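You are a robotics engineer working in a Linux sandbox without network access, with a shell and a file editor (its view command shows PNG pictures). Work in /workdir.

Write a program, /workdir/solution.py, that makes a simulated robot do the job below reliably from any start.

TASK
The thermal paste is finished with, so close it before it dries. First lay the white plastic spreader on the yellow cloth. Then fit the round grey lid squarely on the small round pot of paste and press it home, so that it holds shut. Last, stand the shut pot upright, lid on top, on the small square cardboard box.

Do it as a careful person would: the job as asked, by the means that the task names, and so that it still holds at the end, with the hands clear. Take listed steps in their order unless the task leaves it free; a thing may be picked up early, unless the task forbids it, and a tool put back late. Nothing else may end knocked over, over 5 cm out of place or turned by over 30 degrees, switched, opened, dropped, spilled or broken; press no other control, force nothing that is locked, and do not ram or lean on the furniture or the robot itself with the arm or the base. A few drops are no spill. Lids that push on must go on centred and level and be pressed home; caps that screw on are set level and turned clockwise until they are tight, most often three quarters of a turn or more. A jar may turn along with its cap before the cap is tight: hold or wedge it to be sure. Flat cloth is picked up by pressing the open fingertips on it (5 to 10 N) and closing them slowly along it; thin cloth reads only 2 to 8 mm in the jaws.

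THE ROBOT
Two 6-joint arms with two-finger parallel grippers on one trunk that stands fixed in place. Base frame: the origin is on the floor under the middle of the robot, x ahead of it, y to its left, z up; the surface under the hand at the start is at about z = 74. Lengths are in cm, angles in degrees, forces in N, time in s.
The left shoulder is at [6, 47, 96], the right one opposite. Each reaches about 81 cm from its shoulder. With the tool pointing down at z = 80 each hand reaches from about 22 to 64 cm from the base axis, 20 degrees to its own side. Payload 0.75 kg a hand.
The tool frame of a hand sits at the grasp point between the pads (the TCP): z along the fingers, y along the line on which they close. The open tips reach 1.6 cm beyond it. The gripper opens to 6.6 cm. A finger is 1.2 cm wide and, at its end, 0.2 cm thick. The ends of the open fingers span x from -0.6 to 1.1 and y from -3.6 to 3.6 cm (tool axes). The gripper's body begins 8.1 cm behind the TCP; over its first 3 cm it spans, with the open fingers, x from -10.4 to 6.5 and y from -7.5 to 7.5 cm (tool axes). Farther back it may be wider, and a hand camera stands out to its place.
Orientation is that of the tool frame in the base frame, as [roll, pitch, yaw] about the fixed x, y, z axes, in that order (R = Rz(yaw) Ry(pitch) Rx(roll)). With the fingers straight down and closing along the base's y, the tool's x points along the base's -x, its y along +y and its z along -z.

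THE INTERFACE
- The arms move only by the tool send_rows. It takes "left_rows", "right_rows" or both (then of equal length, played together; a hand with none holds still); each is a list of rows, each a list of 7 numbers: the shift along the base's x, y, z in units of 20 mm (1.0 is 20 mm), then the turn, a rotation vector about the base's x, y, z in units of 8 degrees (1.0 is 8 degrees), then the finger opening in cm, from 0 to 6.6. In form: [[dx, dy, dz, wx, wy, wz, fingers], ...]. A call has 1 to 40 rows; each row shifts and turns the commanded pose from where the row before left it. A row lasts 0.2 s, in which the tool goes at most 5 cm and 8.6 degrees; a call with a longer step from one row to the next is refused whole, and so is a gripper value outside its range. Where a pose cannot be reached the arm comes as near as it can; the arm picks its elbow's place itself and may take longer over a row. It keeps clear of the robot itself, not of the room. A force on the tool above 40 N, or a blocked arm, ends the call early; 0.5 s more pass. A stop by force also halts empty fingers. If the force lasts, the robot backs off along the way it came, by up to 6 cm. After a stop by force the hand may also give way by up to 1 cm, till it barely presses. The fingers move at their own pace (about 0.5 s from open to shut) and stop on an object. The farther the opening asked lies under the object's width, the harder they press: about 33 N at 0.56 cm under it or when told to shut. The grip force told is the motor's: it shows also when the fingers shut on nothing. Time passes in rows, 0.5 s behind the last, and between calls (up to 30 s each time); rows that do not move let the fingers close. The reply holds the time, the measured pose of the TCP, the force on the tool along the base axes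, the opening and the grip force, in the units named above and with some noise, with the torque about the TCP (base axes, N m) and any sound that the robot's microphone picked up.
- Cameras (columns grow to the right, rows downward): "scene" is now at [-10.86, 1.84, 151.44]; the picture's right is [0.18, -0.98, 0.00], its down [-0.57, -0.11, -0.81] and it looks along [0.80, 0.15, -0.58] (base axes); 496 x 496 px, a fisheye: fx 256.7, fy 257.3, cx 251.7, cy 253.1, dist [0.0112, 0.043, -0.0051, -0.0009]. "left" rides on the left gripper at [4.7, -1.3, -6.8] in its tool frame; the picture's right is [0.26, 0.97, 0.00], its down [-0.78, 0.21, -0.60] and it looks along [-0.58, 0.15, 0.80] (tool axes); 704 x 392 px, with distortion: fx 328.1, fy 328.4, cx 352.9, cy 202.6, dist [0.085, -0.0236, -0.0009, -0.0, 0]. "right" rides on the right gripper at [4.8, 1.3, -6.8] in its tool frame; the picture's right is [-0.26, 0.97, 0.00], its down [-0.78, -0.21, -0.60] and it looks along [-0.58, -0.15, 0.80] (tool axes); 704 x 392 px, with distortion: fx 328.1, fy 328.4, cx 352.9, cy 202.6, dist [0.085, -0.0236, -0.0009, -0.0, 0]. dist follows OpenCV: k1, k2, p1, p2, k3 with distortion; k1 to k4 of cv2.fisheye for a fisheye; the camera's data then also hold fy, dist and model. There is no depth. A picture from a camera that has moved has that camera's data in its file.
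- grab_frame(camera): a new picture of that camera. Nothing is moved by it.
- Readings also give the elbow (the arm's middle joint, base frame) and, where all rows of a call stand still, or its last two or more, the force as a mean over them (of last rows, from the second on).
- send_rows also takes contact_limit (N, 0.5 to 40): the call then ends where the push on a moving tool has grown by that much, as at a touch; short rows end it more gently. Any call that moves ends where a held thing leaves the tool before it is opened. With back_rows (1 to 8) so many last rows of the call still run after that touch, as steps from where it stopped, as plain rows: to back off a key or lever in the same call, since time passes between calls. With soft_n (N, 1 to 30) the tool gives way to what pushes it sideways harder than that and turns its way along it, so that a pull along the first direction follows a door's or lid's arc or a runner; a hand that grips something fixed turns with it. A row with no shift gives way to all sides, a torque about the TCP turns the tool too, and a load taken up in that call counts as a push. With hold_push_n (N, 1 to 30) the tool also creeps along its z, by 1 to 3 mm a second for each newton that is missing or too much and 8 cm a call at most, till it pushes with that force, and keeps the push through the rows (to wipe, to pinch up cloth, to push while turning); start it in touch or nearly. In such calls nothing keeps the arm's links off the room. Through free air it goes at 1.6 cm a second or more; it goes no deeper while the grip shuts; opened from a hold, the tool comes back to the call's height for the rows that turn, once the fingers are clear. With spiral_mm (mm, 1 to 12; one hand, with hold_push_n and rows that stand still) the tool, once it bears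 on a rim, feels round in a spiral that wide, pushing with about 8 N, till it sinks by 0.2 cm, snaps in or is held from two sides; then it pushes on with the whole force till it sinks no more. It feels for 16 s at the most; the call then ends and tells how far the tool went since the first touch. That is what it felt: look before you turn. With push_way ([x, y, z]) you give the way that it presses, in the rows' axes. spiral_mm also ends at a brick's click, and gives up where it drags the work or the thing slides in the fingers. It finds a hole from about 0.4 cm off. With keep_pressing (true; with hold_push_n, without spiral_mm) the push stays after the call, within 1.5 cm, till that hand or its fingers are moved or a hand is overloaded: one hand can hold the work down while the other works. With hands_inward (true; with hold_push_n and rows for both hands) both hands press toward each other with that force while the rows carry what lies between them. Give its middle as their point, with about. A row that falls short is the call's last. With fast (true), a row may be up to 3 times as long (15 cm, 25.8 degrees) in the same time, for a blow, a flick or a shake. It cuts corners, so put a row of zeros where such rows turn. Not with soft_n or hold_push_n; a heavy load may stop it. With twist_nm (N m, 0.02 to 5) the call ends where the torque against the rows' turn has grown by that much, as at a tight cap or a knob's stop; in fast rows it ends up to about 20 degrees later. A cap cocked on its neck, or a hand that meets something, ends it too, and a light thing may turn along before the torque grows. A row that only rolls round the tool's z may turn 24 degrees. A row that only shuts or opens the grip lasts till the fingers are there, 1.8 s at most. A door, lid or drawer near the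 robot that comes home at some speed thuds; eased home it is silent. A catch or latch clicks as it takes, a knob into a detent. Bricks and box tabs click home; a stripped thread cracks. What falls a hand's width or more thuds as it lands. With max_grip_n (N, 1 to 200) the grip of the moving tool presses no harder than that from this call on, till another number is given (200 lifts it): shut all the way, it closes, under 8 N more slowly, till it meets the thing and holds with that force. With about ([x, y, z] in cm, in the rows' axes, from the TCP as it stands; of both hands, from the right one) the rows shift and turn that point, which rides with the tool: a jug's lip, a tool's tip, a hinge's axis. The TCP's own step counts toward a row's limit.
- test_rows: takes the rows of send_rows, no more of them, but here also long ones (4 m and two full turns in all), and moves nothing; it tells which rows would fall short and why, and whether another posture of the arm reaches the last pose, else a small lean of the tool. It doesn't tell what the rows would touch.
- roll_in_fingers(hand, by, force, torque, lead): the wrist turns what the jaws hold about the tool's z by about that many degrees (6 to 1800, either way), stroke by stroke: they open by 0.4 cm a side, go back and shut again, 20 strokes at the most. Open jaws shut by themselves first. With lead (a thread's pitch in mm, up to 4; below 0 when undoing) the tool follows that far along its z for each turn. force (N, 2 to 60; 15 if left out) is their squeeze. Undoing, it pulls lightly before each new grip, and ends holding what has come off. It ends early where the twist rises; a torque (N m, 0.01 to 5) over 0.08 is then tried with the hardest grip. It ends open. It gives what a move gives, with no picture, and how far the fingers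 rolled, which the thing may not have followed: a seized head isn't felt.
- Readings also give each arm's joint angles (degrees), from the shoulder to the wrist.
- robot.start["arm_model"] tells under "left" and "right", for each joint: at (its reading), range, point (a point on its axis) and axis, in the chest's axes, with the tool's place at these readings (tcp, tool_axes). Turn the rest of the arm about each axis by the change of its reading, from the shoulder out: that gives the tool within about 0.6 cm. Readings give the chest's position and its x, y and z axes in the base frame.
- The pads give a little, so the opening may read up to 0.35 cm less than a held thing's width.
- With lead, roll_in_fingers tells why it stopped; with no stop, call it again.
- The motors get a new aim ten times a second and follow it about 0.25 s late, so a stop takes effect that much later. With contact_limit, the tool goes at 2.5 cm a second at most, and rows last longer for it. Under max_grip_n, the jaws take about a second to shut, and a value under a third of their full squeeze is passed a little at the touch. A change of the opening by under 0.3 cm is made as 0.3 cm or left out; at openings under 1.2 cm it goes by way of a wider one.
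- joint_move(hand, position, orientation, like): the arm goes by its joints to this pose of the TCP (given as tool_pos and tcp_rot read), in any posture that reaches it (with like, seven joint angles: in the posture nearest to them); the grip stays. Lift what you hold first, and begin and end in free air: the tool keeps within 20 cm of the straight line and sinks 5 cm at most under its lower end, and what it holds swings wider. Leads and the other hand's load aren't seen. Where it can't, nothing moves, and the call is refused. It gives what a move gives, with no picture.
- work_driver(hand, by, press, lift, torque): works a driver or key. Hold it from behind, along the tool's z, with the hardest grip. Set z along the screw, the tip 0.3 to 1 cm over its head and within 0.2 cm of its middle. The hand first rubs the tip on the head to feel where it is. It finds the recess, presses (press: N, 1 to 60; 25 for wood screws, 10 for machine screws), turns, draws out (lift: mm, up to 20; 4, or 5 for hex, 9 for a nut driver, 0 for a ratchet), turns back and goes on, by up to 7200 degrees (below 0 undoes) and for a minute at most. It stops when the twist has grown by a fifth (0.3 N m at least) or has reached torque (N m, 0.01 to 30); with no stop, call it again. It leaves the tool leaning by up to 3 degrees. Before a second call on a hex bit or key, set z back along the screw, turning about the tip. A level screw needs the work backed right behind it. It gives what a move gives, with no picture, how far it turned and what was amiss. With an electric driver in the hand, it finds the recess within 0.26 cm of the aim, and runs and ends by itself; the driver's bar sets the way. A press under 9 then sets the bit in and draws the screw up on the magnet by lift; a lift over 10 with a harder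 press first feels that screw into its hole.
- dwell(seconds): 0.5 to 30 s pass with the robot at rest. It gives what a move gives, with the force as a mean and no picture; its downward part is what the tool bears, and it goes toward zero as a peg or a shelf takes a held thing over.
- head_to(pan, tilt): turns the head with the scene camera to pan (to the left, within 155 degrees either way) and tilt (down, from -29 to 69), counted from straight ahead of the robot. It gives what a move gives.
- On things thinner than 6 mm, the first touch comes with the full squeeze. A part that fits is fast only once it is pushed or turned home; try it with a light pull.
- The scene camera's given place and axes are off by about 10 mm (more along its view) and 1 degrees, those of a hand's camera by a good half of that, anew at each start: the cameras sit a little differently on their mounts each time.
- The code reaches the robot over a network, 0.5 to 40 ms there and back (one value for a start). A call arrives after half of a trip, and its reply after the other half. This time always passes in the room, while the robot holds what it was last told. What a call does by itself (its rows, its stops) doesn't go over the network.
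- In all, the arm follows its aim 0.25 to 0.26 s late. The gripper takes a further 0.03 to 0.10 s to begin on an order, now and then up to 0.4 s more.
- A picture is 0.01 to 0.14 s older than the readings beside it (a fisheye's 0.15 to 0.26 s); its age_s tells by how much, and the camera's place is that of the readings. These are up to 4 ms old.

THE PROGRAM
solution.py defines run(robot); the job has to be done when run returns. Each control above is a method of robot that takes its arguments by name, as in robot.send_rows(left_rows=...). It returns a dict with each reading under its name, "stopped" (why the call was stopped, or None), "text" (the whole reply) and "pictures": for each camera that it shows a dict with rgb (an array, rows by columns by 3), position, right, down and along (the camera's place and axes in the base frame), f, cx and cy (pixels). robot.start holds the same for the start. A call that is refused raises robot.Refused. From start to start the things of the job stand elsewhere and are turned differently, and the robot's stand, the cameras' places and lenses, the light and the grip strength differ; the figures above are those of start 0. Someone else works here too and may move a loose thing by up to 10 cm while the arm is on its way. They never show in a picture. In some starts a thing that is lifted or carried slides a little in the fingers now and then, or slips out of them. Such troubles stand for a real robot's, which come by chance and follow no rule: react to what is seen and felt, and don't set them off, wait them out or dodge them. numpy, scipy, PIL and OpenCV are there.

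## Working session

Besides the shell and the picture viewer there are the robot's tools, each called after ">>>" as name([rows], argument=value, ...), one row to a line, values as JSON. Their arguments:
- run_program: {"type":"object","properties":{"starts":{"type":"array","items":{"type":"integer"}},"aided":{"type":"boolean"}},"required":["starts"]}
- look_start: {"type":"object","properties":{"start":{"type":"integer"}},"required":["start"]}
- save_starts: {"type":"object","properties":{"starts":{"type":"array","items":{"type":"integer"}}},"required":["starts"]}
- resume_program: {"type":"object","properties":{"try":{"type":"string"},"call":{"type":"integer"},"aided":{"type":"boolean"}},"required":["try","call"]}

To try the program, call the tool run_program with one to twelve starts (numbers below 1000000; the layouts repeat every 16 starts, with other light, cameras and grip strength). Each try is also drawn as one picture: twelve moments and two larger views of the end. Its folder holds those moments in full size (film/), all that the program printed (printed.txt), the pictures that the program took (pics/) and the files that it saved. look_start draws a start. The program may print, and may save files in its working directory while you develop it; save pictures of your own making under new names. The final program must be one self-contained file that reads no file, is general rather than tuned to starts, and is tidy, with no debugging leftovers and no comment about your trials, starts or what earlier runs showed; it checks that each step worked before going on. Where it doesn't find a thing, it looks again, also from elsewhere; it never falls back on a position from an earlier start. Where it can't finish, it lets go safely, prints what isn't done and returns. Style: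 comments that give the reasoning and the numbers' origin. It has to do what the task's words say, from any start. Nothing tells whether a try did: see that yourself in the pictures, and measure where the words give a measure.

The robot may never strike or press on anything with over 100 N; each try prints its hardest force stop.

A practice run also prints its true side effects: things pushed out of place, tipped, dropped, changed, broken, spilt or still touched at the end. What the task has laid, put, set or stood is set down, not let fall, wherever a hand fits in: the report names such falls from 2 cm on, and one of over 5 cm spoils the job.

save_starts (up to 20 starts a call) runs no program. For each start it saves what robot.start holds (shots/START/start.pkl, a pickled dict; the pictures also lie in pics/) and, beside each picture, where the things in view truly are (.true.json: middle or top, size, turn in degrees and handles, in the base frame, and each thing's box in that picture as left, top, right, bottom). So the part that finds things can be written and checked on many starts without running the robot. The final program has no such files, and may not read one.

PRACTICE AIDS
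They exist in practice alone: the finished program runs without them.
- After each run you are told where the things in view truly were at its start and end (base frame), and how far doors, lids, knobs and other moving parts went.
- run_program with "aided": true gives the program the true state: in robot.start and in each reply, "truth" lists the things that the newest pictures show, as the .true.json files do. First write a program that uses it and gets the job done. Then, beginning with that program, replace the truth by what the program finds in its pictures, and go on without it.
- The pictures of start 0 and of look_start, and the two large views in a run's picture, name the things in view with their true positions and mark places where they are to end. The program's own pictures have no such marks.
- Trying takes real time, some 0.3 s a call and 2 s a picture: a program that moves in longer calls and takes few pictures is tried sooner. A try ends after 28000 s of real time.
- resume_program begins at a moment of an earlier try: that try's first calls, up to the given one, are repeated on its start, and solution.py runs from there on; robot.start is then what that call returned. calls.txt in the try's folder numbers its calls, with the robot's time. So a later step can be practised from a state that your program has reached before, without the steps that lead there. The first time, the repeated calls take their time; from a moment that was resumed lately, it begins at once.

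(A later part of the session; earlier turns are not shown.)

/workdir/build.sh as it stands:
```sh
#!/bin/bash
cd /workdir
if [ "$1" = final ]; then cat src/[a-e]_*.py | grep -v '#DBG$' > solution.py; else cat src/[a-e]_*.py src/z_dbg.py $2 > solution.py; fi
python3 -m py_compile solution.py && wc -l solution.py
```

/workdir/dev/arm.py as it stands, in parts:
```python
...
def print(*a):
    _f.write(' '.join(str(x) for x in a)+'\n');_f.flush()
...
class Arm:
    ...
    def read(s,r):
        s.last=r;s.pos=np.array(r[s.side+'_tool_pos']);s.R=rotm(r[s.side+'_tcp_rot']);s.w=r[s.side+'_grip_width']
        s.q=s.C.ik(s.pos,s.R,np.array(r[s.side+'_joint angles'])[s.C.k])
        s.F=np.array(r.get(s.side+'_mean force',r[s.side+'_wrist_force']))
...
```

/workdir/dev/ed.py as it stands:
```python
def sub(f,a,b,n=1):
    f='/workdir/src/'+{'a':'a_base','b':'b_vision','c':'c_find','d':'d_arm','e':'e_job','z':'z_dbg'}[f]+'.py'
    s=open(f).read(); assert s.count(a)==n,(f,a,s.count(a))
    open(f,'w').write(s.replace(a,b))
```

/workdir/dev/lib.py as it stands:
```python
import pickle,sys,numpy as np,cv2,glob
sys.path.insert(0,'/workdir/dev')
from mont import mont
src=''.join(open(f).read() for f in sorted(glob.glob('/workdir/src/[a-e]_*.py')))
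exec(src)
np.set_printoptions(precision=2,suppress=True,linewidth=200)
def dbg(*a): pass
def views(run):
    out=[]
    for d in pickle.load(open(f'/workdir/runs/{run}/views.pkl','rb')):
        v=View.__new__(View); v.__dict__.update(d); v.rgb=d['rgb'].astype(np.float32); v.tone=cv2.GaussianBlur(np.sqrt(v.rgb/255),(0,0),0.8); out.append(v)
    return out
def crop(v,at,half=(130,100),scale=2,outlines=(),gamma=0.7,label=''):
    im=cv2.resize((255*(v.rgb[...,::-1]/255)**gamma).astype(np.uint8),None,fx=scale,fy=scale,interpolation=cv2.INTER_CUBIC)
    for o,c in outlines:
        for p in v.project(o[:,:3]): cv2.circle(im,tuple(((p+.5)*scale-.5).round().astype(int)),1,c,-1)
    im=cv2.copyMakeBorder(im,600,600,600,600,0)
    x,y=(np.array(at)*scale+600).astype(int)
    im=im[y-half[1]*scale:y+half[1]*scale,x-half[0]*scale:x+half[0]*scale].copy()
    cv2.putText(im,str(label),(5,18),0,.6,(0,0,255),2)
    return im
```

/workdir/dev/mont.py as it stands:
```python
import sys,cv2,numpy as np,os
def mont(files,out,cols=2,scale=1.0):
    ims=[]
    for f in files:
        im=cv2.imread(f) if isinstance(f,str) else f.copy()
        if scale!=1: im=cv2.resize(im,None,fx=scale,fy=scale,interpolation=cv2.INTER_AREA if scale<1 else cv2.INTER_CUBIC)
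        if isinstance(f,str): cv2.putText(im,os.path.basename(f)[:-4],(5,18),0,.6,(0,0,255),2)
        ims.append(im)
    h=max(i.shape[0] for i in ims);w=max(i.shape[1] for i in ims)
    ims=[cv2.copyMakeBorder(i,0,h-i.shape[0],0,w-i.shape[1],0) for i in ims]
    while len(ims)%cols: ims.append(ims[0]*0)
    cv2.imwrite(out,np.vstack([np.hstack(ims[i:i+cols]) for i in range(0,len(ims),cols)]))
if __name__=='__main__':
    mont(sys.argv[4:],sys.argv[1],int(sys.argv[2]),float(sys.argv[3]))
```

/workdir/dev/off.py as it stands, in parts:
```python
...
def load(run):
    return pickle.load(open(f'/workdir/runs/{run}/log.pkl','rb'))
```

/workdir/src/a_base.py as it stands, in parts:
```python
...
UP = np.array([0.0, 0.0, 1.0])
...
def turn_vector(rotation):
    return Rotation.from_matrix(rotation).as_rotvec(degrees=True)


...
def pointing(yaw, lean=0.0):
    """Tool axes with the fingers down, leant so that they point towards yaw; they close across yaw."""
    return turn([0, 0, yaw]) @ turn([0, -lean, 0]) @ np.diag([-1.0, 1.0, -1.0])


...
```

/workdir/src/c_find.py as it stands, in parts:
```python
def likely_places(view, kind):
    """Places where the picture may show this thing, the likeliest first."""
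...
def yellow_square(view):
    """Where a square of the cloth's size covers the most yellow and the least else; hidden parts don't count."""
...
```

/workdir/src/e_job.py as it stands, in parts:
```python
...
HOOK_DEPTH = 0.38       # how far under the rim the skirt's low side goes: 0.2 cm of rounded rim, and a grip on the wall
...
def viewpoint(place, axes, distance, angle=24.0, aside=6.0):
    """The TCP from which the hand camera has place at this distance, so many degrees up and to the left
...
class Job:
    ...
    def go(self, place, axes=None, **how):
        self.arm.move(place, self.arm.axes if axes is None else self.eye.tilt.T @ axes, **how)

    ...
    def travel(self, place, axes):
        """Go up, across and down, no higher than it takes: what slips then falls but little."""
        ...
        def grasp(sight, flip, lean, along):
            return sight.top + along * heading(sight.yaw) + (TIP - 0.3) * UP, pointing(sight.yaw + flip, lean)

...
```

View /workdir/pics/m.png

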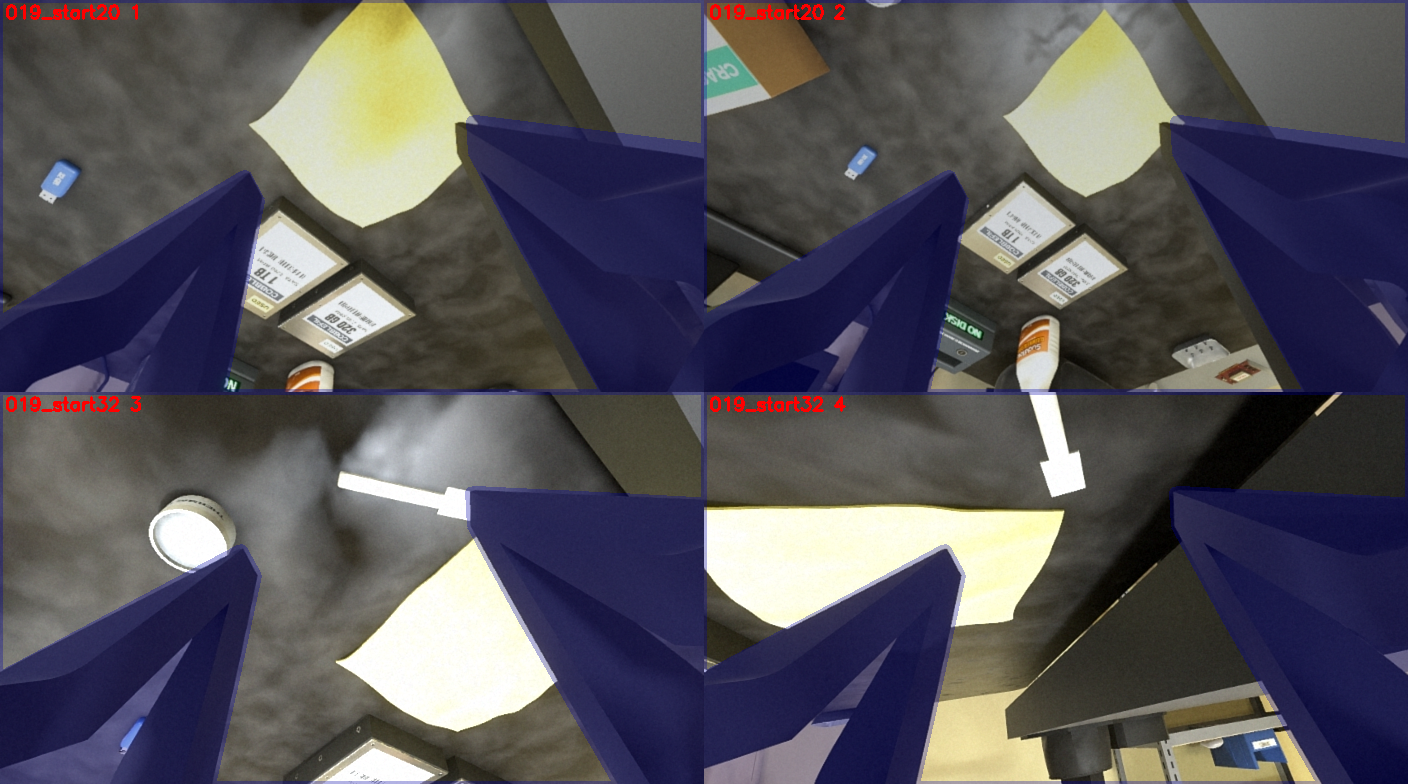

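```bash
cd /workdir/dev && cat > /tmp/e3.py <<'E'
import sys; sys.path.insert(0,'/workdir/dev')
from ed import sub
sub('b','''        self.rgb = picture["rgb"].astype(np.float32)
''','''        # The level at which a camera saturates changes with its exposure; here it is brought to 255.
        self.rgb = picture["rgb"].astype(np.float32)
        self.rgb = np.minimum(self.rgb * float(255 / max(np.percentile(self.rgb, 99.7), 180)), 255)
''')
sub('c','''(np.minimum(red, green) > 225) & (blue <= np.minimum(red, green))''','''(np.minimum(red, green) > 215) & (blue <= np.minimum(red, green))''')
sub('e','''        self.travel(place + 5 * UP, axes)
        self.go(grasp(''','''        self.travel(viewpoint(spreader.top, axes, 15, aside=0), axes)
        self.go(grasp(''')
sub('e','''        """The first of these poses (TCP, axes, ...) that the arm reaches with room to spare, else the roomiest."""
        fair = []
''','''        """The first of these poses (TCP, axes, ...) that the arm reaches with room to spare, else the roomiest.

        When trouble keeps coming, the pose may be its cause, so a later one is taken each time.
        """
        fair, skip, enough = [], max(self.troubles - 1, 0), 1.5
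''')
sub('e','''                    fair.append((room, pose))
                    if room > 1.5:
                        break
''','''                    fair.append((min(room, enough), pose))
                    if sum(room == enough for room, _ in fair) > skip:
                        break
''')
sub('e','''        room, pose = max(fair, key=lambda entry: entry[0])
        dbg('choose', pose[0], turn_vector(pose[1] @ pointing(0).T), pose[2:], 'room', room)  #DBG
        return pose
''','''        fair.sort(key=lambda entry: -entry[0])
        best = [pose for room, pose in fair if room > fair[0][0] - 0.3]
        pose = best[skip % len(best)]; dbg('choose', pose[0], turn_vector(pose[1] @ pointing(0).T), pose[2:], 'room', fair[0][0])  #DBG
        return best[skip % len(best)]
''')
sub('e','''        self.hook_depth, self.regrips = HOOK_DEPTH, 0
''','''        self.hook_depth, self.regrips = HOOK_DEPTH, 0
        self.troubles = 0                       # since the last step that went well
''')
sub('e','''            step()
        except troubles as trouble:
''','''            step()
            job.troubles = 0
        except troubles as trouble:
            job.troubles += 1
''')
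E
python3 /tmp/e3.py; cat c1.py; python3 - <<'E'
from lib import *
import os
for run in sorted(os.listdir('/workdir/runs')):
    if run.startswith(('019','017')):
        vs=pickle.load(open(f'/workdir/runs/{run}/views.pkl','rb'))
        print(run,[int(np.percentile(d['rgb'],99.7)) for d in vs[:30]])
E
```

```text
from lib import *
import re,os
for r in sorted(os.listdir('/workdir/runs')):
    if r<'014' or not os.path.exists(f'/workdir/runs/{r}/views.pkl'): continue
    log=open(f'/workdir/runs/{r}/dbg.txt').read()
    t=np.array(eval(re.search(r'Tcloth(\[.*?\])',log).group(1)))
    vs=views(r); out=r
    for n,v in enumerate(vs[:9]):
        g=yellow_square(v)
        if g: out+=f' | {n}:{(g[0].top-t)[:2].round(1)} {g[0].support:.2f}'
    print(out)
017_start12 [251, 255, 255, 255, 255, 255, 255, 240, 255, 255, 255, 255, 227, 223, 221, 237, 207, 204, 232, 164, 255, 203, 255, 255, 210, 237, 255, 255, 255]
017_start18 [250, 255, 255, 255, 255, 255, 255, 255, 255, 255, 255, 255, 255, 255, 253, 255, 255, 255, 255, 255, 219, 173, 255, 255, 255, 255, 255, 255, 255, 255]
017_start19 [244, 238, 255, 255, 255, 248, 255, 255, 255, 255, 255, 248, 245, 234, 201, 238, 247, 192, 196, 191, 144, 253, 168, 255, 239, 228, 254, 250, 255]
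017_start21 [224, 255, 255, 255, 252, 255, 255, 255, 250, 255, 173, 171, 185, 181, 166, 162, 169, 166, 166, 254, 255, 255, 255, 255, 255, 255, 254, 252]
017_start22 [247, 255, 255, 255, 255, 255, 253, 255, 255, 255, 255, 198, 178, 187, 255, 255, 255, 255, 255, 255, 255, 255, 255, 255, 253, 255, 246]
017_start23 [238, 255, 252, 250, 255, 255, 255, 255, 255, 244, 241, 234, 224, 247, 161, 136, 130, 137, 148, 252, 156, 236, 254, 222, 163, 246, 255, 255]
017_start24 [245, 236, 255, 255, 255, 255, 255, 255, 255, 242, 252, 255, 208, 233, 209, 213, 255, 245, 255, 255, 255, 254, 254, 255, 255, 254, 255, 255, 255, 255]
017_start25 [214, 255, 226, 246, 250, 253, 255, 234, 255, 208, 255, 254, 251, 225, 205, 201, 188, 171, 154, 157, 154, 255, 127, 255, 248, 240, 254, 254, 245, 255]
017_start26 [190, 252, 226, 238, 255, 255, 254, 245, 240, 230, 191, 172, 183, 168, 248, 244, 237, 254, 220, 237, 226, 243, 254, 249, 253, 251, 247, 255]
019_start20 [253, 238, 218, 253, 229, 227, 215, 217, 217, 205, 220, 208, 225, 212, 226, 253, 216, 237, 212, 210, 223, 227, 214, 226, 234, 236, 234, 253, 232, 245]
019_start27 [227, 255, 255, 255, 237, 248, 232, 220, 233, 236, 255, 236, 235, 171, 160, 170, 156, 164, 157, 154, 150, 241, 235, 241, 248, 242, 199, 228, 254]
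019_start28 [225, 255, 246, 255, 246, 255, 230, 255, 234, 234, 253, 190, 195, 196, 169, 166, 157, 182, 142, 208, 179, 193, 194, 154, 210, 245, 255, 251]
019_start29 [223, 255, 253, 250, 243, 247, 248, 255, 255, 255, 255, 195, 200, 187, 247, 255, 255, 254, 217, 255, 203, 254, 255, 254, 255, 238, 252, 255]
019_start30 [254, 255, 255, 252, 255, 255, 248, 255, 255, 255, 255, 202, 219, 219, 255, 255, 245, 254, 255, 255, 255, 255, 255, 255, 255, 255, 255]
019_start31 [235, 255, 255, 255, 251, 234, 233, 250, 255, 255, 206, 186, 172, 187, 251, 255, 255, 255, 249, 255, 255, 255, 255, 255, 255, 234, 234, 253]
019_start32 [255, 255, 254, 255, 255, 255, 255, 255, 255, 255, 254, 255, 255, 247, 248]
019_start33 [230, 255, 255, 255, 255, 255, 255, 255, 255, 255, 255, 245, 233, 255, 255, 254, 248, 224, 219, 179, 171, 190, 255, 214, 255, 254, 201, 215, 255, 255]
019_start34 [223, 255, 249, 243, 255, 245, 255, 248, 255, 255, 234, 188, 199, 212, 246, 196, 178, 196, 165, 255, 255, 255, 242, 255, 255, 255, 255, 255]
019_start35 [226, 242, 255, 255, 255, 250, 241, 245, 239, 213, 255, 238, 223, 227, 185, 164, 173, 166, 134, 240, 134, 241, 148, 153, 206, 226, 255]
```

```bash
cd /workdir/dev && sed -i "s/v.rgb=d\['rgb'\].astype(np.float32); v.tone/v.rgb=d['rgb'].astype(np.float32); v.rgb=np.minimum(v.rgb*float(255\/max(np.percentile(v.rgb,99.7),180)),255); v.tone/" lib.py && cat > c2.py <<'E'
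from lib import *
import re,os
bad=0;tot=0
for r in sorted(os.listdir('/workdir/runs')):
    if r<'015' or not os.path.exists(f'/workdir/runs/{r}/views.pkl'): continue
    log=open(f'/workdir/runs/{r}/dbg.txt').read()
    t=np.array(eval(re.search(r'Tcloth(\[.*?\])',log).group(1)))
    b=np.array(eval(re.search(r'Tbox(\[.*?\])',log).group(1)))
    vs=views(r); out=r
    for n,v in enumerate(vs[:2]):
        g=yellow_square(v)
        out+=f' | {n}:{(g[0].top-t)[:2].round(1)} {g[0].support:.2f}' if g else ' | NONE'
    g=likely_places(vs[0],'box'); out+=f' box {(g[0].top-b)[:2].round(1)}' if g else ' NOBOX'
    # false cloth in the other pictures
    for n,v in enumerate(vs[2:12]):
        if v.fisheye: continue
        g=yellow_square(v)
        if g and np.linalg.norm((g[0].top-t)[:2])>9: out+=f' F{n+2}:{g[0].top[:2].round(0)} {g[0].support:.2f}'
    print(out)
E
python3 c2.py
```

```text
015_start1 | 0:[ 1.2 -0.3] 0.99 | 1:[0.  1.3] 0.90 box [1.7 0. ]
015_start11 | 0:[0.5 2. ] 1.00 | 1:[0.5 1.1] 0.97 box [0.1 1.7]Traceback (most recent call last):
  File "/workdir/dev/c2.py", line 8, in <module>
    b=np.array(eval(re.search(r'Tbox(\[.*?\])',log).group(1)))
                    ^^^^^^^^^^^^^^^^^^^^^^^^^^^^^^^^^^^^^
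AttributeError: 'NoneType' object has no attribute 'group'
```

```bash
cd /workdir/dev && sed -i "s/if r<'015'/if r<'016'/" c2.py && python3 c2.py
```

```text
016_start11 | 0:[0.4 1.9] 1.00 | 1:[0.5 1.1] 0.97 box [0.1 1.7]
016_start12 | 0:[0.4 0. ] 1.00 | 1:[-0.2 -1.7] 0.84 box [ 0.1 -0.5] F10:[ 62. -36.] 0.19
016_start13 | 0:[0.7 0.8] 1.00 | 1:[-1.   1.5] 0.90 box [1.5 0.7]
016_start14 | 0:[0.7 1.9] 1.00 | 1:[-1.  1.] 0.96 box [-1.   2.1] F10:[ 67. -26.] 0.36
016_start15 | 0:[-1.  1.] 0.96 | 1:[-0.5 -1.5] 0.95 box [-3.5  3.1]
016_start4 | 0:[ 0.9 -1.7] 1.00 | 1:[-0.1  0.9] 0.84 box [ 1. -2.]
017_start12 | 0:[ 0.2 -0. ] 1.00 | 1:[-0.3 -1.9] 0.82 box [ 0.5 -0.1]
017_start18 | 0:[-0.5  1.9] 1.00 | 1:[-1.  2.] 0.94 box [-1.2  3. ] F8:[41.  7.] 0.33
017_start19 | 0:[0.9 0.5] 1.00 | 1:[1. 1.] 0.89 box [0.6 0.8] F11:[ 81. -28.] 0.20
017_start21 | 0:[ 1.4 -0.2] 1.00 | 1:[0.7 1.6] 0.95 box [ 2.3 -0.6]
017_start22 | 0:[ 3.2 -0.5] 1.00 | 1:[0.8 0.7] 0.85 box [ 3.7 -0.9] F10:[ 74. -21.] 0.17
017_start23 | 0:[-0.6  1.6] 1.00 | 1:[-1.   0.3] 0.97 box [-1.7  1.6]
017_start24 | 0:[ 0.2 -0.2] 1.00 | 1:[-1.5  2.3] 0.90 box [-1.   0.6]
017_start25 | 0:[-0.1 -0.3] 1.00 | 1:[-0.2  0.6] 0.97 box [0.5 1.1]
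017_start26 | 0:[-0.2  2.2] 1.00 | 1:[-0.4  0.8] 0.97 box [-1.6  2.9]
018_start18 | 0:[-0.5  1.9] 1.00 | 1:[-1.  2.] 0.94 box [-1.2  3. ]
018_start19 | 0:[0.9 0.7] 1.00 | 1:[1. 1.] 0.91 box [0.6 0.8]
019_start20 | 0:[0.1 0.3] 1.00 | 1:[-1.   1.3] 0.88 box [ 0.6 -0.4]
019_start27 | 0:[1.3 0.5] 1.00 | 1:[0.5 1.1] 0.88 box [2.1 0.1] F7:[ 74. -32.] 0.23
019_start28 | 0:[2.6 0.6] 1.00 | 1:[ 0.5 -1.5] 0.90 box [ 2.9 -0.5]
019_start29 | 0:[0.  0.4] 0.99 | 1:[-1.   0.8] 0.93 box [-0.5  0.7]
019_start30 | 0:[-1.5 -0.7] 0.99 | 1:[-1.   0.5] 0.96 box [-2.6  0.1]
019_start31 | 0:[ 0.7 -1.1] 1.00 | 1:[-0.8 -0.7] 0.95 box [ 0.9 -1.3]
019_start32 | 0:[ 2.5 -1.7] 1.00 | 1:[ 0.5 -0. ] 0.87 box [ 3. -3.]
019_start33 | 0:[-0.7  0.6] 1.00 | 1:[-0.8  0.3] 0.75 box [-1.1  0.8]
019_start34 | 0:[ 0.3 -0.9] 0.99 | 1:[-1.3  1.4] 0.92 box [ 0.  -0.2]
019_start35 | 0:[ 0.2 -0.9] 1.00 | 1:[1.  1.6] 0.97 box [ 1.  -1.2] F11:[ 71. -29.] 0.17
```

```bash
cd /workdir && ./build.sh && rm -rf runs/00* runs/010* && df -h /workdir | tail -1
```

```text
1410 solution.py
/dev/vda        252G  3.6G   78G   5% /
```

>>> run_program(starts=[20,32,36,37,38,39,40,41,42,43], aided=true)

```text
start 20: the program ran to its end; ended at 162 s after 149 calls; force stops 0; side effects: none; picture: runs/020_start20/film.png
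truly, at the start (base frame, cm): paste spreader middle [28.0, -18.4, 74.2], turned -137.0 degrees; yellow lint-free cloth middle [30.5, 3.7, 74.1], its own corners [[22.3, -4.6, 74.1], [37.7, -4.5, 74.1], [38.2, 11.0, 74.1], [22.8, 10.9, 74.1]], 100% lying open; pot of thermal paste middle [35.9, -20.5, 74.9], turned 50.0 degrees; boxed cooler middle [50.0, -28.6, 78.5], turned -29.0 degrees; yellow-tagged hard disk middle [48.8, 7.5, 75.3], turned 90.0 degrees; lid of the paste pot middle [36.0, -29.0, 74.3], turned 0.0 degrees; white-tagged hard disk middle [48.8, 19.5, 75.3], turned 90.0 degrees; network card middle [47.2, -49.9, 75.1], turned 0.0 degrees; usb stick middle [56.0, -13.0, 74.4], turned 0.0 degrees; dusting brush middle [61.0, -51.7, 74.6], turned 90.0 degrees; bottle of cleaning alcohol middle [64.0, 28.0, 85.2], turned 0.0 degrees; dock erase button middle [73.8, 12.0, 80.1], slid to -0.0 (shut 0.0, open 0.2); test monitor middle [83.8, -19.5, 93.2], turned 0.0 degrees; eight gigabyte memory module middle [45.0, -65.0, 74.4], turned 0.0 degrees; monitor power button middle [82.2, -38.0, 85.4], slid to -0.0 (shut 0.0, open 0.2); dock test button middle [73.8, 18.0, 80.1], slid to -0.0 (shut 0.0, open 0.2)
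truly, at the end (base frame, cm): paste spreader middle [29.2, 4.3, 74.4], turned -116.0 degrees; yellow lint-free cloth middle [29.9, 3.8, 74.1], its own corners [[21.8, -4.5, 74.1], [37.2, -4.3, 74.1], [37.5, 11.1, 74.1], [22.2, 11.0, 74.1]], 100% lying open; pot of thermal paste middle [50.0, -28.4, 83.9], turned 35.0 degrees; boxed cooler middle [50.0, -28.6, 78.5], turned -29.0 degrees; lid of the paste pot middle [50.0, -28.4, 84.8], turned -11.0 degrees; usb stick middle [56.0, -13.0, 74.4], turned 0.0 degrees; network card middle [47.2, -49.9, 75.1], turned 0.0 degrees; dusting brush middle [61.0, -51.7, 74.6], turned 90.0 degrees; bottle of cleaning alcohol trigger middle [60.9, 28.0, 92.0], turned to -0.0 degrees (shut 0.0, open 20.0); monitor power button middle [82.2, -38.0, 85.4], slid to -0.0 (shut 0.0, open 0.2); test monitor middle [83.8, -19.5, 93.2], turned 0.0 degrees; screw dish middle [46.0, 53.0, 74.9], turned 0.0 degrees; case screw middle [48.0, 51.9, 74.8], turned 34.0 degrees; green antistatic mat top [56.0, -53.0, 74.2], turned 0.0 degrees; yellow-tagged hard disk middle [48.8, 7.5, 75.3], turned 90.0 degrees; white-tagged hard disk middle [48.8, 19.5, 75.3], turned 90.0 degrees
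truly, parts that move: dock erase button slides from 0 (shut) to 2 (open) mm: -0 at the start, -0 to -0 on the way, -0 at the end; monitor power button slides from 0 (shut) to 2 (open) mm: -0 at the start, -0 to -0 on the way, -0 at the end; dock test button slides from 0 (shut) to 2 (open) mm: -0 at the start, -0 to -0 on the way, -0 at the end; bottle of cleaning alcohol trigger turns from 0 (shut) to 20 (open) degrees: -0 at the start, -0 to -0 on the way, -0 at the end
Done.

start 32: the program ran to its end; ended at 166 s after 154 calls; force stops 0; side effects: none; picture: runs/020_start32/film.png
truly, at the start (base frame, cm): paste spreader middle [24.3, -14.5, 74.2], turned 116.0 degrees; yellow lint-free cloth middle [30.5, -1.3, 74.1], its own corners [[22.3, -9.6, 74.1], [37.7, -9.5, 74.1], [38.2, 6.0, 74.1], [22.8, 5.9, 74.1]], 100% lying open; pot of thermal paste middle [33.4, -22.6, 74.9], turned 155.0 degrees; boxed cooler middle [52.4, -38.4, 78.5], turned 178.0 degrees; yellow-tagged hard disk middle [48.8, 2.5, 75.3], turned 90.0 degrees; white-tagged hard disk middle [48.8, 14.5, 75.3], turned 90.0 degrees; lid of the paste pot middle [36.0, -34.0, 74.3], turned 0.0 degrees; usb stick middle [56.0, -18.0, 74.4], turned 0.0 degrees; network card middle [47.2, -54.9, 75.1], turned 0.0 degrees; bottle of cleaning alcohol middle [64.0, 23.0, 85.2], turned 0.0 degrees; dusting brush middle [61.0, -56.7, 74.6], turned 90.0 degrees; dock erase button middle [73.8, 7.0, 80.1], slid to -0.0 (shut 0.0, open 0.2); test monitor middle [83.8, -24.5, 93.2], turned 0.0 degrees; dock test button middle [73.8, 13.0, 80.1], slid to -0.0 (shut 0.0, open 0.2)
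truly, at the end (base frame, cm): paste spreader middle [32.4, -0.1, 74.4], turned 58.0 degrees; yellow lint-free cloth middle [30.6, -1.4, 74.1], its own corners [[22.4, -9.6, 74.1], [37.8, -9.5, 74.1], [38.2, 6.0, 74.1], [22.9, 5.8, 74.1]], 100% lying open; pot of thermal paste middle [52.9, -38.8, 83.9], turned 119.0 degrees; boxed cooler middle [52.4, -38.4, 78.5], turned 178.0 degrees; lid of the paste pot middle [52.9, -38.8, 84.8], turned -12.0 degrees; network card middle [47.2, -54.9, 75.1], turned 0.0 degrees; dusting brush middle [61.0, -56.7, 74.6], turned 90.0 degrees; usb stick middle [56.0, -18.0, 74.4], turned 0.0 degrees; monitor power button middle [82.2, -43.0, 85.4], slid to -0.0 (shut 0.0, open 0.2); green antistatic mat top [56.0, -58.0, 74.2], turned 0.0 degrees; test monitor middle [83.8, -24.5, 93.2], turned 0.0 degrees; case screw middle [44.0, 46.9, 74.8], turned 0.0 degrees; case screw middle [46.0, 47.1, 74.8], turned 17.0 degrees; screw dish middle [46.0, 48.0, 74.9], turned 0.0 degrees; case screw middle [46.0, 49.0, 74.8], turned 68.0 degrees; blue video plug middle [78.5, -54.0, 74.9], turned 95.0 degrees
truly, parts that move: dock erase button slides from 0 (shut) to 2 (open) mm: -0 at the start, -0 to -0 on the way, -0 at the end; dock test button slides from 0 (shut) to 2 (open) mm: -0 at the start, -0 to -0 on the way, -0 at the end; bottle of cleaning alcohol trigger turns from 0 (shut) to 20 (open) degrees: -0 at the start, -0 to -0 on the way, -0 at the end; monitor power button slides from 0 (shut) to 2 (open) mm: -0 at the start, -0 to -0 on the way, -0 at the end
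Done.

start 36: the program ran to its end; ended at 184 s after 166 calls; force stops 0; side effects: none; picture: runs/020_start36/film.png
truly, at the start (base frame, cm): paste spreader middle [28.0, -18.4, 74.2], turned -137.0 degrees; yellow lint-free cloth middle [30.5, 3.7, 74.1], its own corners [[22.3, -4.6, 74.1], [37.7, -4.5, 74.1], [38.2, 11.0, 74.1], [22.8, 10.9, 74.1]], 100% lying open; pot of thermal paste middle [35.9, -20.5, 74.9], turned 50.0 degrees; boxed cooler middle [50.0, -28.6, 78.5], turned -29.0 degrees; yellow-tagged hard disk middle [48.8, 7.5, 75.3], turned 90.0 degrees; white-tagged hard disk middle [48.8, 19.5, 75.3], turned 90.0 degrees; lid of the paste pot middle [36.0, -29.0, 74.3], turned 0.0 degrees; usb stick middle [56.0, -13.0, 74.4], turned 0.0 degrees; network card middle [47.2, -49.9, 75.1], turned 0.0 degrees; bottle of cleaning alcohol middle [64.0, 28.0, 85.2], turned 0.0 degrees; dock erase button middle [73.8, 12.0, 80.1], slid to -0.0 (shut 0.0, open 0.2)
truly, at the end (base frame, cm): paste spreader middle [28.6, 3.3, 74.4], turned -118.0 degrees; yellow lint-free cloth middle [30.0, 3.9, 74.1], its own corners [[21.7, -4.3, 74.1], [37.1, -4.3, 74.1], [37.7, 11.1, 74.1], [22.4, 11.2, 74.1]], 100% lying open; pot of thermal paste middle [50.5, -27.0, 83.9], turned 64.0 degrees; boxed cooler middle [50.2, -28.8, 78.5], turned -29.0 degrees; lid of the paste pot middle [50.5, -27.0, 84.8], turned 17.0 degrees; usb stick middle [56.0, -13.0, 74.4], turned 0.0 degrees; network card middle [47.2, -49.9, 75.1], turned 0.0 degrees; dusting brush middle [61.0, -51.7, 74.6], turned 90.0 degrees; test monitor middle [83.8, -19.5, 93.2], turned 0.0 degrees; monitor power button middle [82.2, -38.0, 85.4], slid to -0.0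 (shut 0.0, open 0.2); bottle of cleaning alcohol trigger middle [60.9, 28.0, 92.0], turned to -0.0 degrees (shut 0.0, open 20.0); screw dish middle [46.0, 53.0, 74.9], turned 0.0 degrees; case screw middle [48.0, 51.9, 74.8], turned 34.0 degrees; green antistatic mat top [56.0, -53.0, 74.2], turned 0.0 degrees; yellow-tagged hard disk middle [48.8, 7.5, 75.3], turned 90.0 degrees; white-tagged hard disk middle [48.8, 19.5, 75.3], turned 90.0 degrees
truly, parts that move: dock erase button slides from 0 (shut) to 2 (open) mm: -0 at the start, -0 to -0 on the way, -0 at the end; bottle of cleaning alcohol trigger turns from 0 (shut) to 20 (open) degrees: -0 at the start, -0 to -0 on the way, -0 at the end; monitor power button slides from 0 (shut) to 2 (open) mm: -0 at the start, -0 to -0 on the way, -0 at the end
Trying again, since the pot is not where it was.
Done.

start 37: the program ran to its end; ended at 167 s after 149 calls; force stops 0; side effects: none; picture: runs/020_start37/film.png
truly, at the start (base frame, cm): paste spreader middle [40.0, -12.8, 74.2], turned 13.0 degrees; yellow lint-free cloth middle [35.5, 3.7, 74.1], its own corners [[27.3, -4.6, 74.1], [42.7, -4.5, 74.1], [43.2, 11.0, 74.1], [27.8, 10.9, 74.1]], 100% lying open; pot of thermal paste middle [33.3, -20.6, 74.9], turned -12.0 degrees; boxed cooler middle [67.1, -29.2, 78.5], turned -26.0 degrees; yellow-tagged hard disk middle [53.8, 7.5, 75.3], turned 90.0 degrees; lid of the paste pot middle [41.0, -29.0, 74.3], turned 0.0 degrees; white-tagged hard disk middle [53.8, 19.5, 75.3], turned 90.0 degrees; bottle of cleaning alcohol trigger middle [65.9, 28.0, 92.0], turned to -0.0 degrees (shut 0.0, open 20.0); usb stick middle [61.0, -13.0, 74.4], turned 0.0 degrees; bottle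 of cleaning alcohol middle [69.0, 28.0, 85.2], turned 0.0 degrees
truly, at the end (base frame, cm): paste spreader middle [36.4, 4.3, 74.4], turned 62.0 degrees; yellow lint-free cloth middle [35.5, 3.7, 74.1], its own corners [[27.3, -4.5, 74.1], [42.7, -4.4, 74.1], [43.2, 11.0, 74.1], [27.8, 10.9, 74.1]], 100% lying open; pot of thermal paste middle [66.9, -29.1, 83.9], turned -41.0 degrees; boxed cooler middle [67.1, -29.2, 78.5], turned -26.0 degrees; lid of the paste pot middle [66.9, -29.1, 84.8], turned -11.0 degrees; usb stick middle [61.0, -13.0, 74.4], turned 0.0 degrees; monitor power button middle [87.2, -38.0, 85.4], slid to -0.0 (shut 0.0, open 0.2); test monitor middle [88.8, -19.5, 93.2], turned 0.0 degrees; dusting brush middle [66.0, -51.7, 74.6], turned 90.0 degrees; network card middle [52.2, -49.9, 75.1], turned 0.0 degrees; video lead middle [84.8, -46.9, 75.2]; blue video plug middle [83.5, -49.0, 74.9], turned 95.0 degrees; green antistatic mat top [61.0, -53.0, 74.2], turned 0.0 degrees; case screw middle [49.0, 51.9, 74.8], turned 0.0 degrees; case screw middle [49.0, 54.2, 74.8], turned 51.0 degrees; case screw middle [51.0, 52.1, 74.8], turned 17.0 degrees
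truly, parts that move: bottle of cleaning alcohol trigger turns from 0 (shut) to 20 (open) degrees: -0 at the start, -0 to -0 on the way, -0 at the end; monitor power button slides from 0 (shut) to 2 (open) mm: -0 at the start, -0 to -0 on the way, -0 at the end; dock erase button slides from 0 (shut) to 2 (open) mm: -0 at the start, -0 to -0 on the way, -0 at the end
Done.

start 38: the program ran to its end; ended at 158 s after 150 calls; force stops 0; side effects: none; picture: runs/020_start38/film.png
truly, at the start (base frame, cm): paste spreader middle [38.3, -10.6, 74.2], turned 172.0 degrees; yellow lint-free cloth middle [35.5, 3.7, 74.1], its own corners [[27.3, -4.6, 74.1], [42.7, -4.5, 74.1], [43.2, 11.0, 74.1], [27.8, 10.9, 74.1]], 100% lying open; pot of thermal paste middle [32.9, -16.3, 74.9], turned 39.0 degrees; boxed cooler middle [53.7, -23.7, 78.5], turned 18.0 degrees; lid of the paste pot middle [41.0, -29.0, 74.3], turned 0.0 degrees; yellow-tagged hard disk middle [53.8, 7.5, 75.3], turned 90.0 degrees; white-tagged hard disk middle [53.8, 19.5, 75.3], turned 90.0 degrees; usb stick middle [61.0, -13.0, 74.4], turned 0.0 degrees
truly, at the end (base frame, cm): paste spreader middle [35.2, 3.9, 74.4], turned -116.0 degrees; yellow lint-free cloth middle [35.5, 3.7, 74.1], its own corners [[27.3, -4.5, 74.1], [42.7, -4.4, 74.1], [43.2, 11.0, 74.1], [27.8, 10.9, 74.1]], 100% lying open; pot of thermal paste middle [54.2, -23.8, 83.9], turned 15.0 degrees; boxed cooler middle [53.7, -23.7, 78.5], turned 18.0 degrees; lid of the paste pot middle [54.2, -23.8, 84.8], turned -3.0 degrees; usb stick middle [61.0, -13.0, 74.4], turned 0.0 degrees; network card middle [52.2, -49.9, 75.1], turned 0.0 degrees; dusting brush middle [66.0, -51.7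, 74.6], turned 90.0 degrees; test monitor middle [88.8, -19.5, 93.2], turned 0.0 degrees; yellow-tagged hard disk middle [53.8, 7.5, 75.3], turned 90.0 degrees; screw dish middle [51.0, 53.0, 74.9], turned 0.0 degrees; bottle of cleaning alcohol trigger middle [65.9, 28.0, 92.0], turned to -0.0 degrees (shut 0.0, open 20.0); green antistatic mat top [61.0, -53.0, 74.2], turned 0.0 degrees; white-tagged hard disk middle [53.8, 19.5, 75.3], turned 90.0 degrees
truly, parts that move: bottle of cleaning alcohol trigger turns from 0 (shut) to 20 (open) degrees: -0 at the start, -0 to -0 on the way, -0 at the end; dock erase button slides from 0 (shut) to 2 (open) mm: -0 at the start, -0 to -0 on the way, -0 at the end
Done.

start 39: the program ran to its end; ended at 163 s after 147 calls; force stops 0; side effects: none; picture: runs/020_start39/film.png
truly, at the start (base frame, cm): paste spreader middle [31.7, -11.0, 74.2], turned -26.0 degrees; yellow lint-free cloth middle [30.5, 3.7, 74.1], its own corners [[22.3, -4.6, 74.1], [37.7, -4.5, 74.1], [38.2, 11.0, 74.1], [22.8, 10.9, 74.1]], 100% lying open; pot of thermal paste middle [33.2, -21.4, 74.9], turned -148.0 degrees; boxed cooler middle [53.9, -29.0, 78.5], turned 172.0 degrees; yellow-tagged hard disk middle [48.8, 7.5, 75.3], turned 90.0 degrees; network card middle [47.2, -49.9, 75.1], turned 0.0 degrees; lid of the paste pot middle [36.0, -29.0, 74.3], turned 0.0 degrees; white-tagged hard disk middle [48.8, 19.5, 75.3], turned 90.0 degrees; dusting brush middle [61.0, -51.7, 74.6], turned 90.0 degrees; eight gigabyte memory module middle [45.0, -65.0, 74.4], turned 0.0 degrees; usb stick middle [56.0, -13.0, 74.4], turned 0.0 degrees; green antistatic mat top [56.0, -53.0, 74.2], turned 0.0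 degrees; bottle of cleaning alcohol middle [64.0, 28.0, 85.2], turned 0.0 degrees; new coin cell middle [50.0, -71.5, 74.4], turned 0.0 degrees; monitor power button middle [82.2, -38.0, 85.4], slid to -0.0 (shut 0.0, open 0.2); thumbscrew middle [54.5, -71.5, 75.1], turned 0.0 degrees
truly, at the end (base frame, cm): paste spreader middle [30.4, 5.8, 74.4], turned 68.0 degrees; yellow lint-free cloth middle [30.5, 3.7, 74.1], its own corners [[22.3, -4.6, 74.1], [37.7, -4.5, 74.1], [38.2, 11.0, 74.1], [22.8, 10.9, 74.1]], 100% lying open; pot of thermal paste middle [53.7, -28.9, 83.9], turned -174.0 degrees; boxed cooler middle [53.9, -29.0, 78.5], turned 173.0 degrees; lid of the paste pot middle [53.7, -28.9, 84.8], turned -41.0 degrees; usb stick middle [56.0, -13.0, 74.4], turned 0.0 degrees; network card middle [47.2, -49.9, 75.1], turned 0.0 degrees; dusting brush middle [61.0, -51.7, 74.6], turned 90.0 degrees; monitor power button middle [82.2, -38.0, 85.4], slid to -0.0 (shut 0.0, open 0.2); test monitor middle [83.8, -19.5, 93.2], turned 0.0 degrees; bottle of cleaning alcohol trigger middle [60.9, 28.0, 92.0], turned to -0.0 degrees (shut 0.0, open 20.0); case screw middle [44.0, 51.9, 74.8], turned 0.0 degrees; green antistatic mat top [56.0, -53.0, 74.2], turned 0.0 degrees; case screw middle [44.0, 54.2, 74.8], turned 51.0 degrees; case screw middle [46.0, 52.1, 74.8], turned 17.0 degrees; screw dish middle [46.0, 53.0, 74.9], turned 0.0 degrees
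truly, parts that move: monitor power button slides from 0 (shut) to 2 (open) mm: -0 at the start, -0 to -0 on the way, -0 at the end; bottle of cleaning alcohol trigger turns from 0 (shut) to 20 (open) degrees: -0 at the start, -0 to -0 on the way, -0 at the end
Done.

start 40: the program ran to its end; ended at 159 s after 142 calls; force stops 0; side effects: none; picture: runs/020_start40/film.png
truly, at the start (base frame, cm): paste spreader middle [37.8, -10.0, 74.2], turned 50.0 degrees; yellow lint-free cloth middle [35.5, 3.7, 74.1], its own corners [[27.3, -4.6, 74.1], [42.7, -4.5, 74.1], [43.2, 11.0, 74.1], [27.8, 10.9, 74.1]], 100% lying open; pot of thermal paste middle [38.3, -17.5, 74.9], turned 67.0 degrees; boxed cooler middle [65.2, -26.4, 78.5], turned 106.0 degrees; lid of the paste pot middle [41.0, -29.0, 74.3], turned 0.0 degrees; yellow-tagged hard disk middle [53.8, 7.5, 75.3], turned 90.0 degrees; white-tagged hard disk middle [53.8, 19.5, 75.3], turned 90.0 degrees; usb stick middle [61.0, -13.0, 74.4], turned 0.0 degrees; network card middle [52.2, -49.9, 75.1], turned 0.0 degrees; bottle of cleaning alcohol middle [69.0, 28.0, 85.2], turned 0.0 degrees
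truly, at the end (base frame, cm): paste spreader middle [34.1, 6.3, 74.4], turned 63.0 degrees; yellow lint-free cloth middle [35.2, 3.7, 74.1], its own corners [[27.1, -4.6, 74.1], [42.5, -4.3, 74.1], [42.8, 11.1, 74.1], [27.4, 10.8, 74.1]], 100% lying open; pot of thermal paste middle [64.5, -26.4, 83.9], turned 38.0 degrees; boxed cooler middle [65.2, -26.4, 78.5], turned 106.0 degrees; lid of the paste pot middle [64.5, -26.4, 84.8], turned -11.0 degrees; usb stick middle [61.0, -13.0, 74.4], turned 0.0 degrees; test monitor middle [88.8, -19.5, 93.2], turned 0.0 degrees; monitor power button middle [87.2, -38.0, 85.4], slid to -0.0 (shut 0.0, open 0.2); dusting brush middle [66.0, -51.7, 74.6], turned 90.0 degrees; network card middle [52.2, -49.9, 75.1], turned 0.0 degrees; video lead middle [84.8, -46.9, 75.2]; blue video plug middle [83.5, -49.0, 74.9], turned 95.0 degrees; green antistatic mat top [61.0, -53.0, 74.2], turned 0.0 degrees; yellow-tagged hard disk middle [53.8, 7.5, 75.3], turned 90.0 degrees; case screw middle [49.0, 54.2, 74.8], turned 51.0 degrees; screw dish middle [51.0, 53.0, 74.9], turned 0.0 degrees
truly, parts that move: bottle of cleaning alcohol trigger turns from 0 (shut) to 20 (open) degrees: -0 at the start, -0 to -0 on the way, -0 at the end; monitor power button slides from 0 (shut) to 2 (open) mm: -0 at the start, -0 to -0 on the way, -0 at the end; dock erase button slides from 0 (shut) to 2 (open) mm: -0 at the start, -0 to -0 on the way, -0 at the end; dock test button slides from 0 (shut) to 2 (open) mm: -0 at the start, -0 to -0 on the way, -0 at the end
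Done.

start 41: the program ran to its end; ended at 171 s after 144 calls; force stops 0; side effects: none; picture: runs/020_start41/film.png
truly, at the start (base frame, cm): paste spreader middle [45.8, -14.2, 74.2], turned 54.0 degrees; yellow lint-free cloth middle [40.5, 3.7, 74.1], its own corners [[32.3, -4.6, 74.1], [47.7, -4.5, 74.1], [48.2, 11.0, 74.1], [32.8, 10.9, 74.1]], 100% lying open; pot of thermal paste middle [37.6, -26.3, 74.9], turned 172.0 degrees; boxed cooler middle [70.9, -30.5, 78.5], turned 93.0 degrees; lid of the paste pot middle [46.0, -29.0, 74.3], turned 0.0 degrees; network card middle [57.2, -49.9, 75.1], turned 0.0 degrees; yellow-tagged hard disk middle [58.8, 7.5, 75.3], turned 90.0 degrees; usb stick middle [66.0, -13.0, 74.4], turned 0.0 degrees; white-tagged hard disk middle [58.8, 19.5, 75.3], turned 90.0 degrees; dusting brush middle [71.0, -51.7, 74.6], turned 90.0 degrees; eight gigabyte memory module middle [55.0, -65.0, 74.4], turned 0.0 degrees; bottle of cleaning alcohol trigger middle [70.9, 28.0, 92.0], turned to -0.0 degrees (shut 0.0, open 20.0)
truly, at the end (base frame, cm): paste spreader middle [39.1, 2.9, 74.4], turned 55.0 degrees; yellow lint-free cloth middle [40.5, 3.7, 74.1], its own corners [[32.3, -4.5, 74.1], [47.7, -4.4, 74.1], [48.2, 11.0, 74.1], [32.8, 11.0, 74.1]], 100% lying open; pot of thermal paste middle [69.7, -31.1, 83.9], turned 157.0 degrees; boxed cooler middle [70.9, -30.5, 78.5], turned 93.0 degrees; lid of the paste pot middle [69.7, -31.1, 84.8], turned -11.0 degrees; dusting brush middle [71.0, -51.7, 74.6], turned 90.0 degrees; network card middle [57.2, -49.9, 75.1], turned 0.0 degrees; monitor power button middle [92.2, -38.0, 85.4], slid to -0.0 (shut 0.0, open 0.2); test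 monitor middle [93.8, -19.5, 93.2], turned 0.0 degrees; green antistatic mat top [66.0, -53.0, 74.2], turned 0.0 degrees; video lead middle [89.8, -46.9, 75.2]; blue video plug middle [88.5, -49.0, 74.9], turned 95.0 degrees; eight gigabyte memory module middle [55.0, -65.0, 74.4], turned 0.0 degrees; yellow-tagged hard disk middle [58.8, 7.5, 75.3], turned 90.0 degrees; screw dish middle [56.0, 53.0, 74.9], turned 0.0 degrees
truly, parts that move: bottle of cleaning alcohol trigger turns from 0 (shut) to 20 (open) degrees: -0 at the start, -0 to -0 on the way, -0 at the end; monitor power button slides from 0 (shut) to 2 (open) mm: -0 at the start, -0 to -0 on the way, -0 at the end; dock erase button slides from 0 (shut) to 2 (open) mm: -0 at the start, -0 to -0 on the way, -0 at the end
Done.

start 42: the program ran to its end; ended at 160 s after 143 calls; force stops 0; side effects: none; picture: runs/020_start42/film.png
truly, at the start (base frame, cm): paste spreader middle [36.2, -8.5, 74.2], turned 145.0 degrees; yellow lint-free cloth middle [40.5, 3.7, 74.1], its own corners [[32.3, -4.6, 74.1], [47.7, -4.5, 74.1], [48.2, 11.0, 74.1], [32.8, 10.9, 74.1]], 100% lying open; pot of thermal paste middle [34.9, -21.2, 74.9], turned 144.0 degrees; boxed cooler middle [72.2, -32.3, 78.5], turned 90.0 degrees; lid of the paste pot middle [46.0, -29.0, 74.3], turned 0.0 degrees; yellow-tagged hard disk middle [58.8, 7.5, 75.3], turned 90.0 degrees; usb stick middle [66.0, -13.0, 74.4], turned 0.0 degrees; white-tagged hard disk middle [58.8, 19.5, 75.3], turned 90.0 degrees; bottle of cleaning alcohol trigger middle [70.9, 28.0, 92.0], turned to -0.0 degrees (shut 0.0, open 20.0); network card middle [57.2, -49.9, 75.1], turned 0.0 degrees
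truly, at the end (base frame, cm): paste spreader middle [39.4, 2.7, 74.4], turned -123.0 degrees; yellow lint-free cloth middle [40.5, 3.7, 74.1], its own corners [[32.3, -4.5, 74.1], [47.7, -4.4, 74.1], [48.2, 11.0, 74.1], [32.8, 10.9, 74.1]], 100% lying open; pot of thermal paste middle [70.8, -32.6, 83.9], turned 115.0 degrees; boxed cooler middle [72.2, -32.3, 78.5], turned 90.0 degrees; lid of the paste pot middle [70.8, -32.6, 84.8], turned -15.0 degrees; dusting brush middle [71.0, -51.7, 74.6], turned 90.0 degrees; network card middle [57.2, -49.9, 75.1], turned 0.0 degrees; monitor power button middle [92.2, -38.0, 85.4], slid to -0.0 (shut 0.0, open 0.2); usb stick middle [66.0, -13.0, 74.4], turned 0.0 degrees; test monitor middle [93.8, -19.5, 93.2], turned 0.0 degrees; green antistatic mat top [66.0, -53.0, 74.2], turned 0.0 degrees; blue video plug middle [88.5, -49.0, 74.9], turned 95.0 degrees; video lead middle [89.8, -46.9, 75.2]; eight gigabyte memory module middle [55.0, -65.0, 74.4], turned 0.0 degrees; screw dish middle [56.0, 53.0, 74.9], turned 0.0 degrees
truly, parts that move: bottle of cleaning alcohol trigger turns from 0 (shut) to 20 (open) degrees: -0 at the start, -0 to -0 on the way, -0 at the end; monitor power button slides from 0 (shut) to 2 (open) mm: -0 at the start, -0 to -0 on the way, -0 at the end; dock erase button slides from 0 (shut) to 2 (open) mm: -0 at the start, -0 to -0 on the way, -0 at the end
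Done.

start 43: the program ran to its end; ended at 161 s after 147 calls; force stops 0; side effects: none; picture: runs/020_start43/film.png
truly, at the start (base frame, cm): paste spreader middle [33.6, -6.6, 74.2], turned 8.0 degrees; yellow lint-free cloth middle [35.5, 8.7, 74.1], its own corners [[27.3, 0.4, 74.1], [42.7, 0.5, 74.1], [43.2, 16.0, 74.1], [27.8, 15.9, 74.1]], 100% lying open; pot of thermal paste middle [32.3, -17.7, 74.9], turned 174.0 degrees; boxed cooler middle [60.9, -20.3, 78.5], turned 18.0 degrees; lid of the paste pot middle [41.0, -24.0, 74.3], turned 0.0 degrees; yellow-tagged hard disk middle [53.8, 12.5, 75.3], turned 90.0 degrees; white-tagged hard disk middle [53.8, 24.5, 75.3], turned 90.0 degrees; network card middle [52.2, -44.9, 75.1], turned 0.0 degrees; bottle of cleaning alcohol trigger middle [65.9, 33.0, 92.0], turned to -0.0 degrees (shut 0.0, open 20.0); usb stick middle [61.0, -8.0, 74.4], turned 0.0 degrees
truly, at the end (base frame, cm): paste spreader middle [35.4, 7.8, 74.4], turned 66.0 degrees; yellow lint-free cloth middle [35.6, 8.8, 74.1], its own corners [[27.4, 0.6, 74.1], [42.7, 0.7, 74.1], [43.3, 16.1, 74.1], [27.9, 16.0, 74.1]], 100% lying open; pot of thermal paste middle [60.9, -20.4, 83.9], turned 152.0 degrees; boxed cooler middle [60.9, -20.3, 78.5], turned 18.0 degrees; lid of the paste pot middle [60.9, -20.4, 84.8], turned -4.0 degrees; usb stick middle [61.0, -8.0, 74.4], turned 0.0 degrees; network card middle [52.2, -44.9, 75.1], turned 0.0 degrees; dusting brush middle [66.0, -46.7, 74.6], turned 90.0 degrees; test monitor middle [88.8, -14.5, 93.2], turned 0.0 degrees; green antistatic mat top [61.0, -48.0, 74.2], turned 0.0 degrees; yellow-tagged hard disk middle [53.8, 12.5, 75.3],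 turned 90.0 degrees; video lead middle [84.8, -41.9, 75.2]; blue video plug middle [83.5, -44.0, 74.9], turned 95.0 degrees; bottle of cleaning alcohol trigger middle [65.9, 33.0, 92.0], turned to -0.0 degrees (shut 0.0, open 20.0); case screw middle [49.0, 56.9, 74.8], turned 0.0 degrees; white-tagged hard disk middle [53.8, 24.5, 75.3], turned 90.0 degrees
truly, parts that move: bottle of cleaning alcohol trigger turns from 0 (shut) to 20 (open) degrees: -0 at the start, -0 to -0 on the way, -0 at the end; dock erase button slides from 0 (shut) to 2 (open) mm: -0 at the start, -0 to -0 on the way, -0 at the end; monitor power button slides from 0 (shut) to 2 (open) mm: -0 at the start, -0 to -0 on the way, -0 at the end
Done.
```

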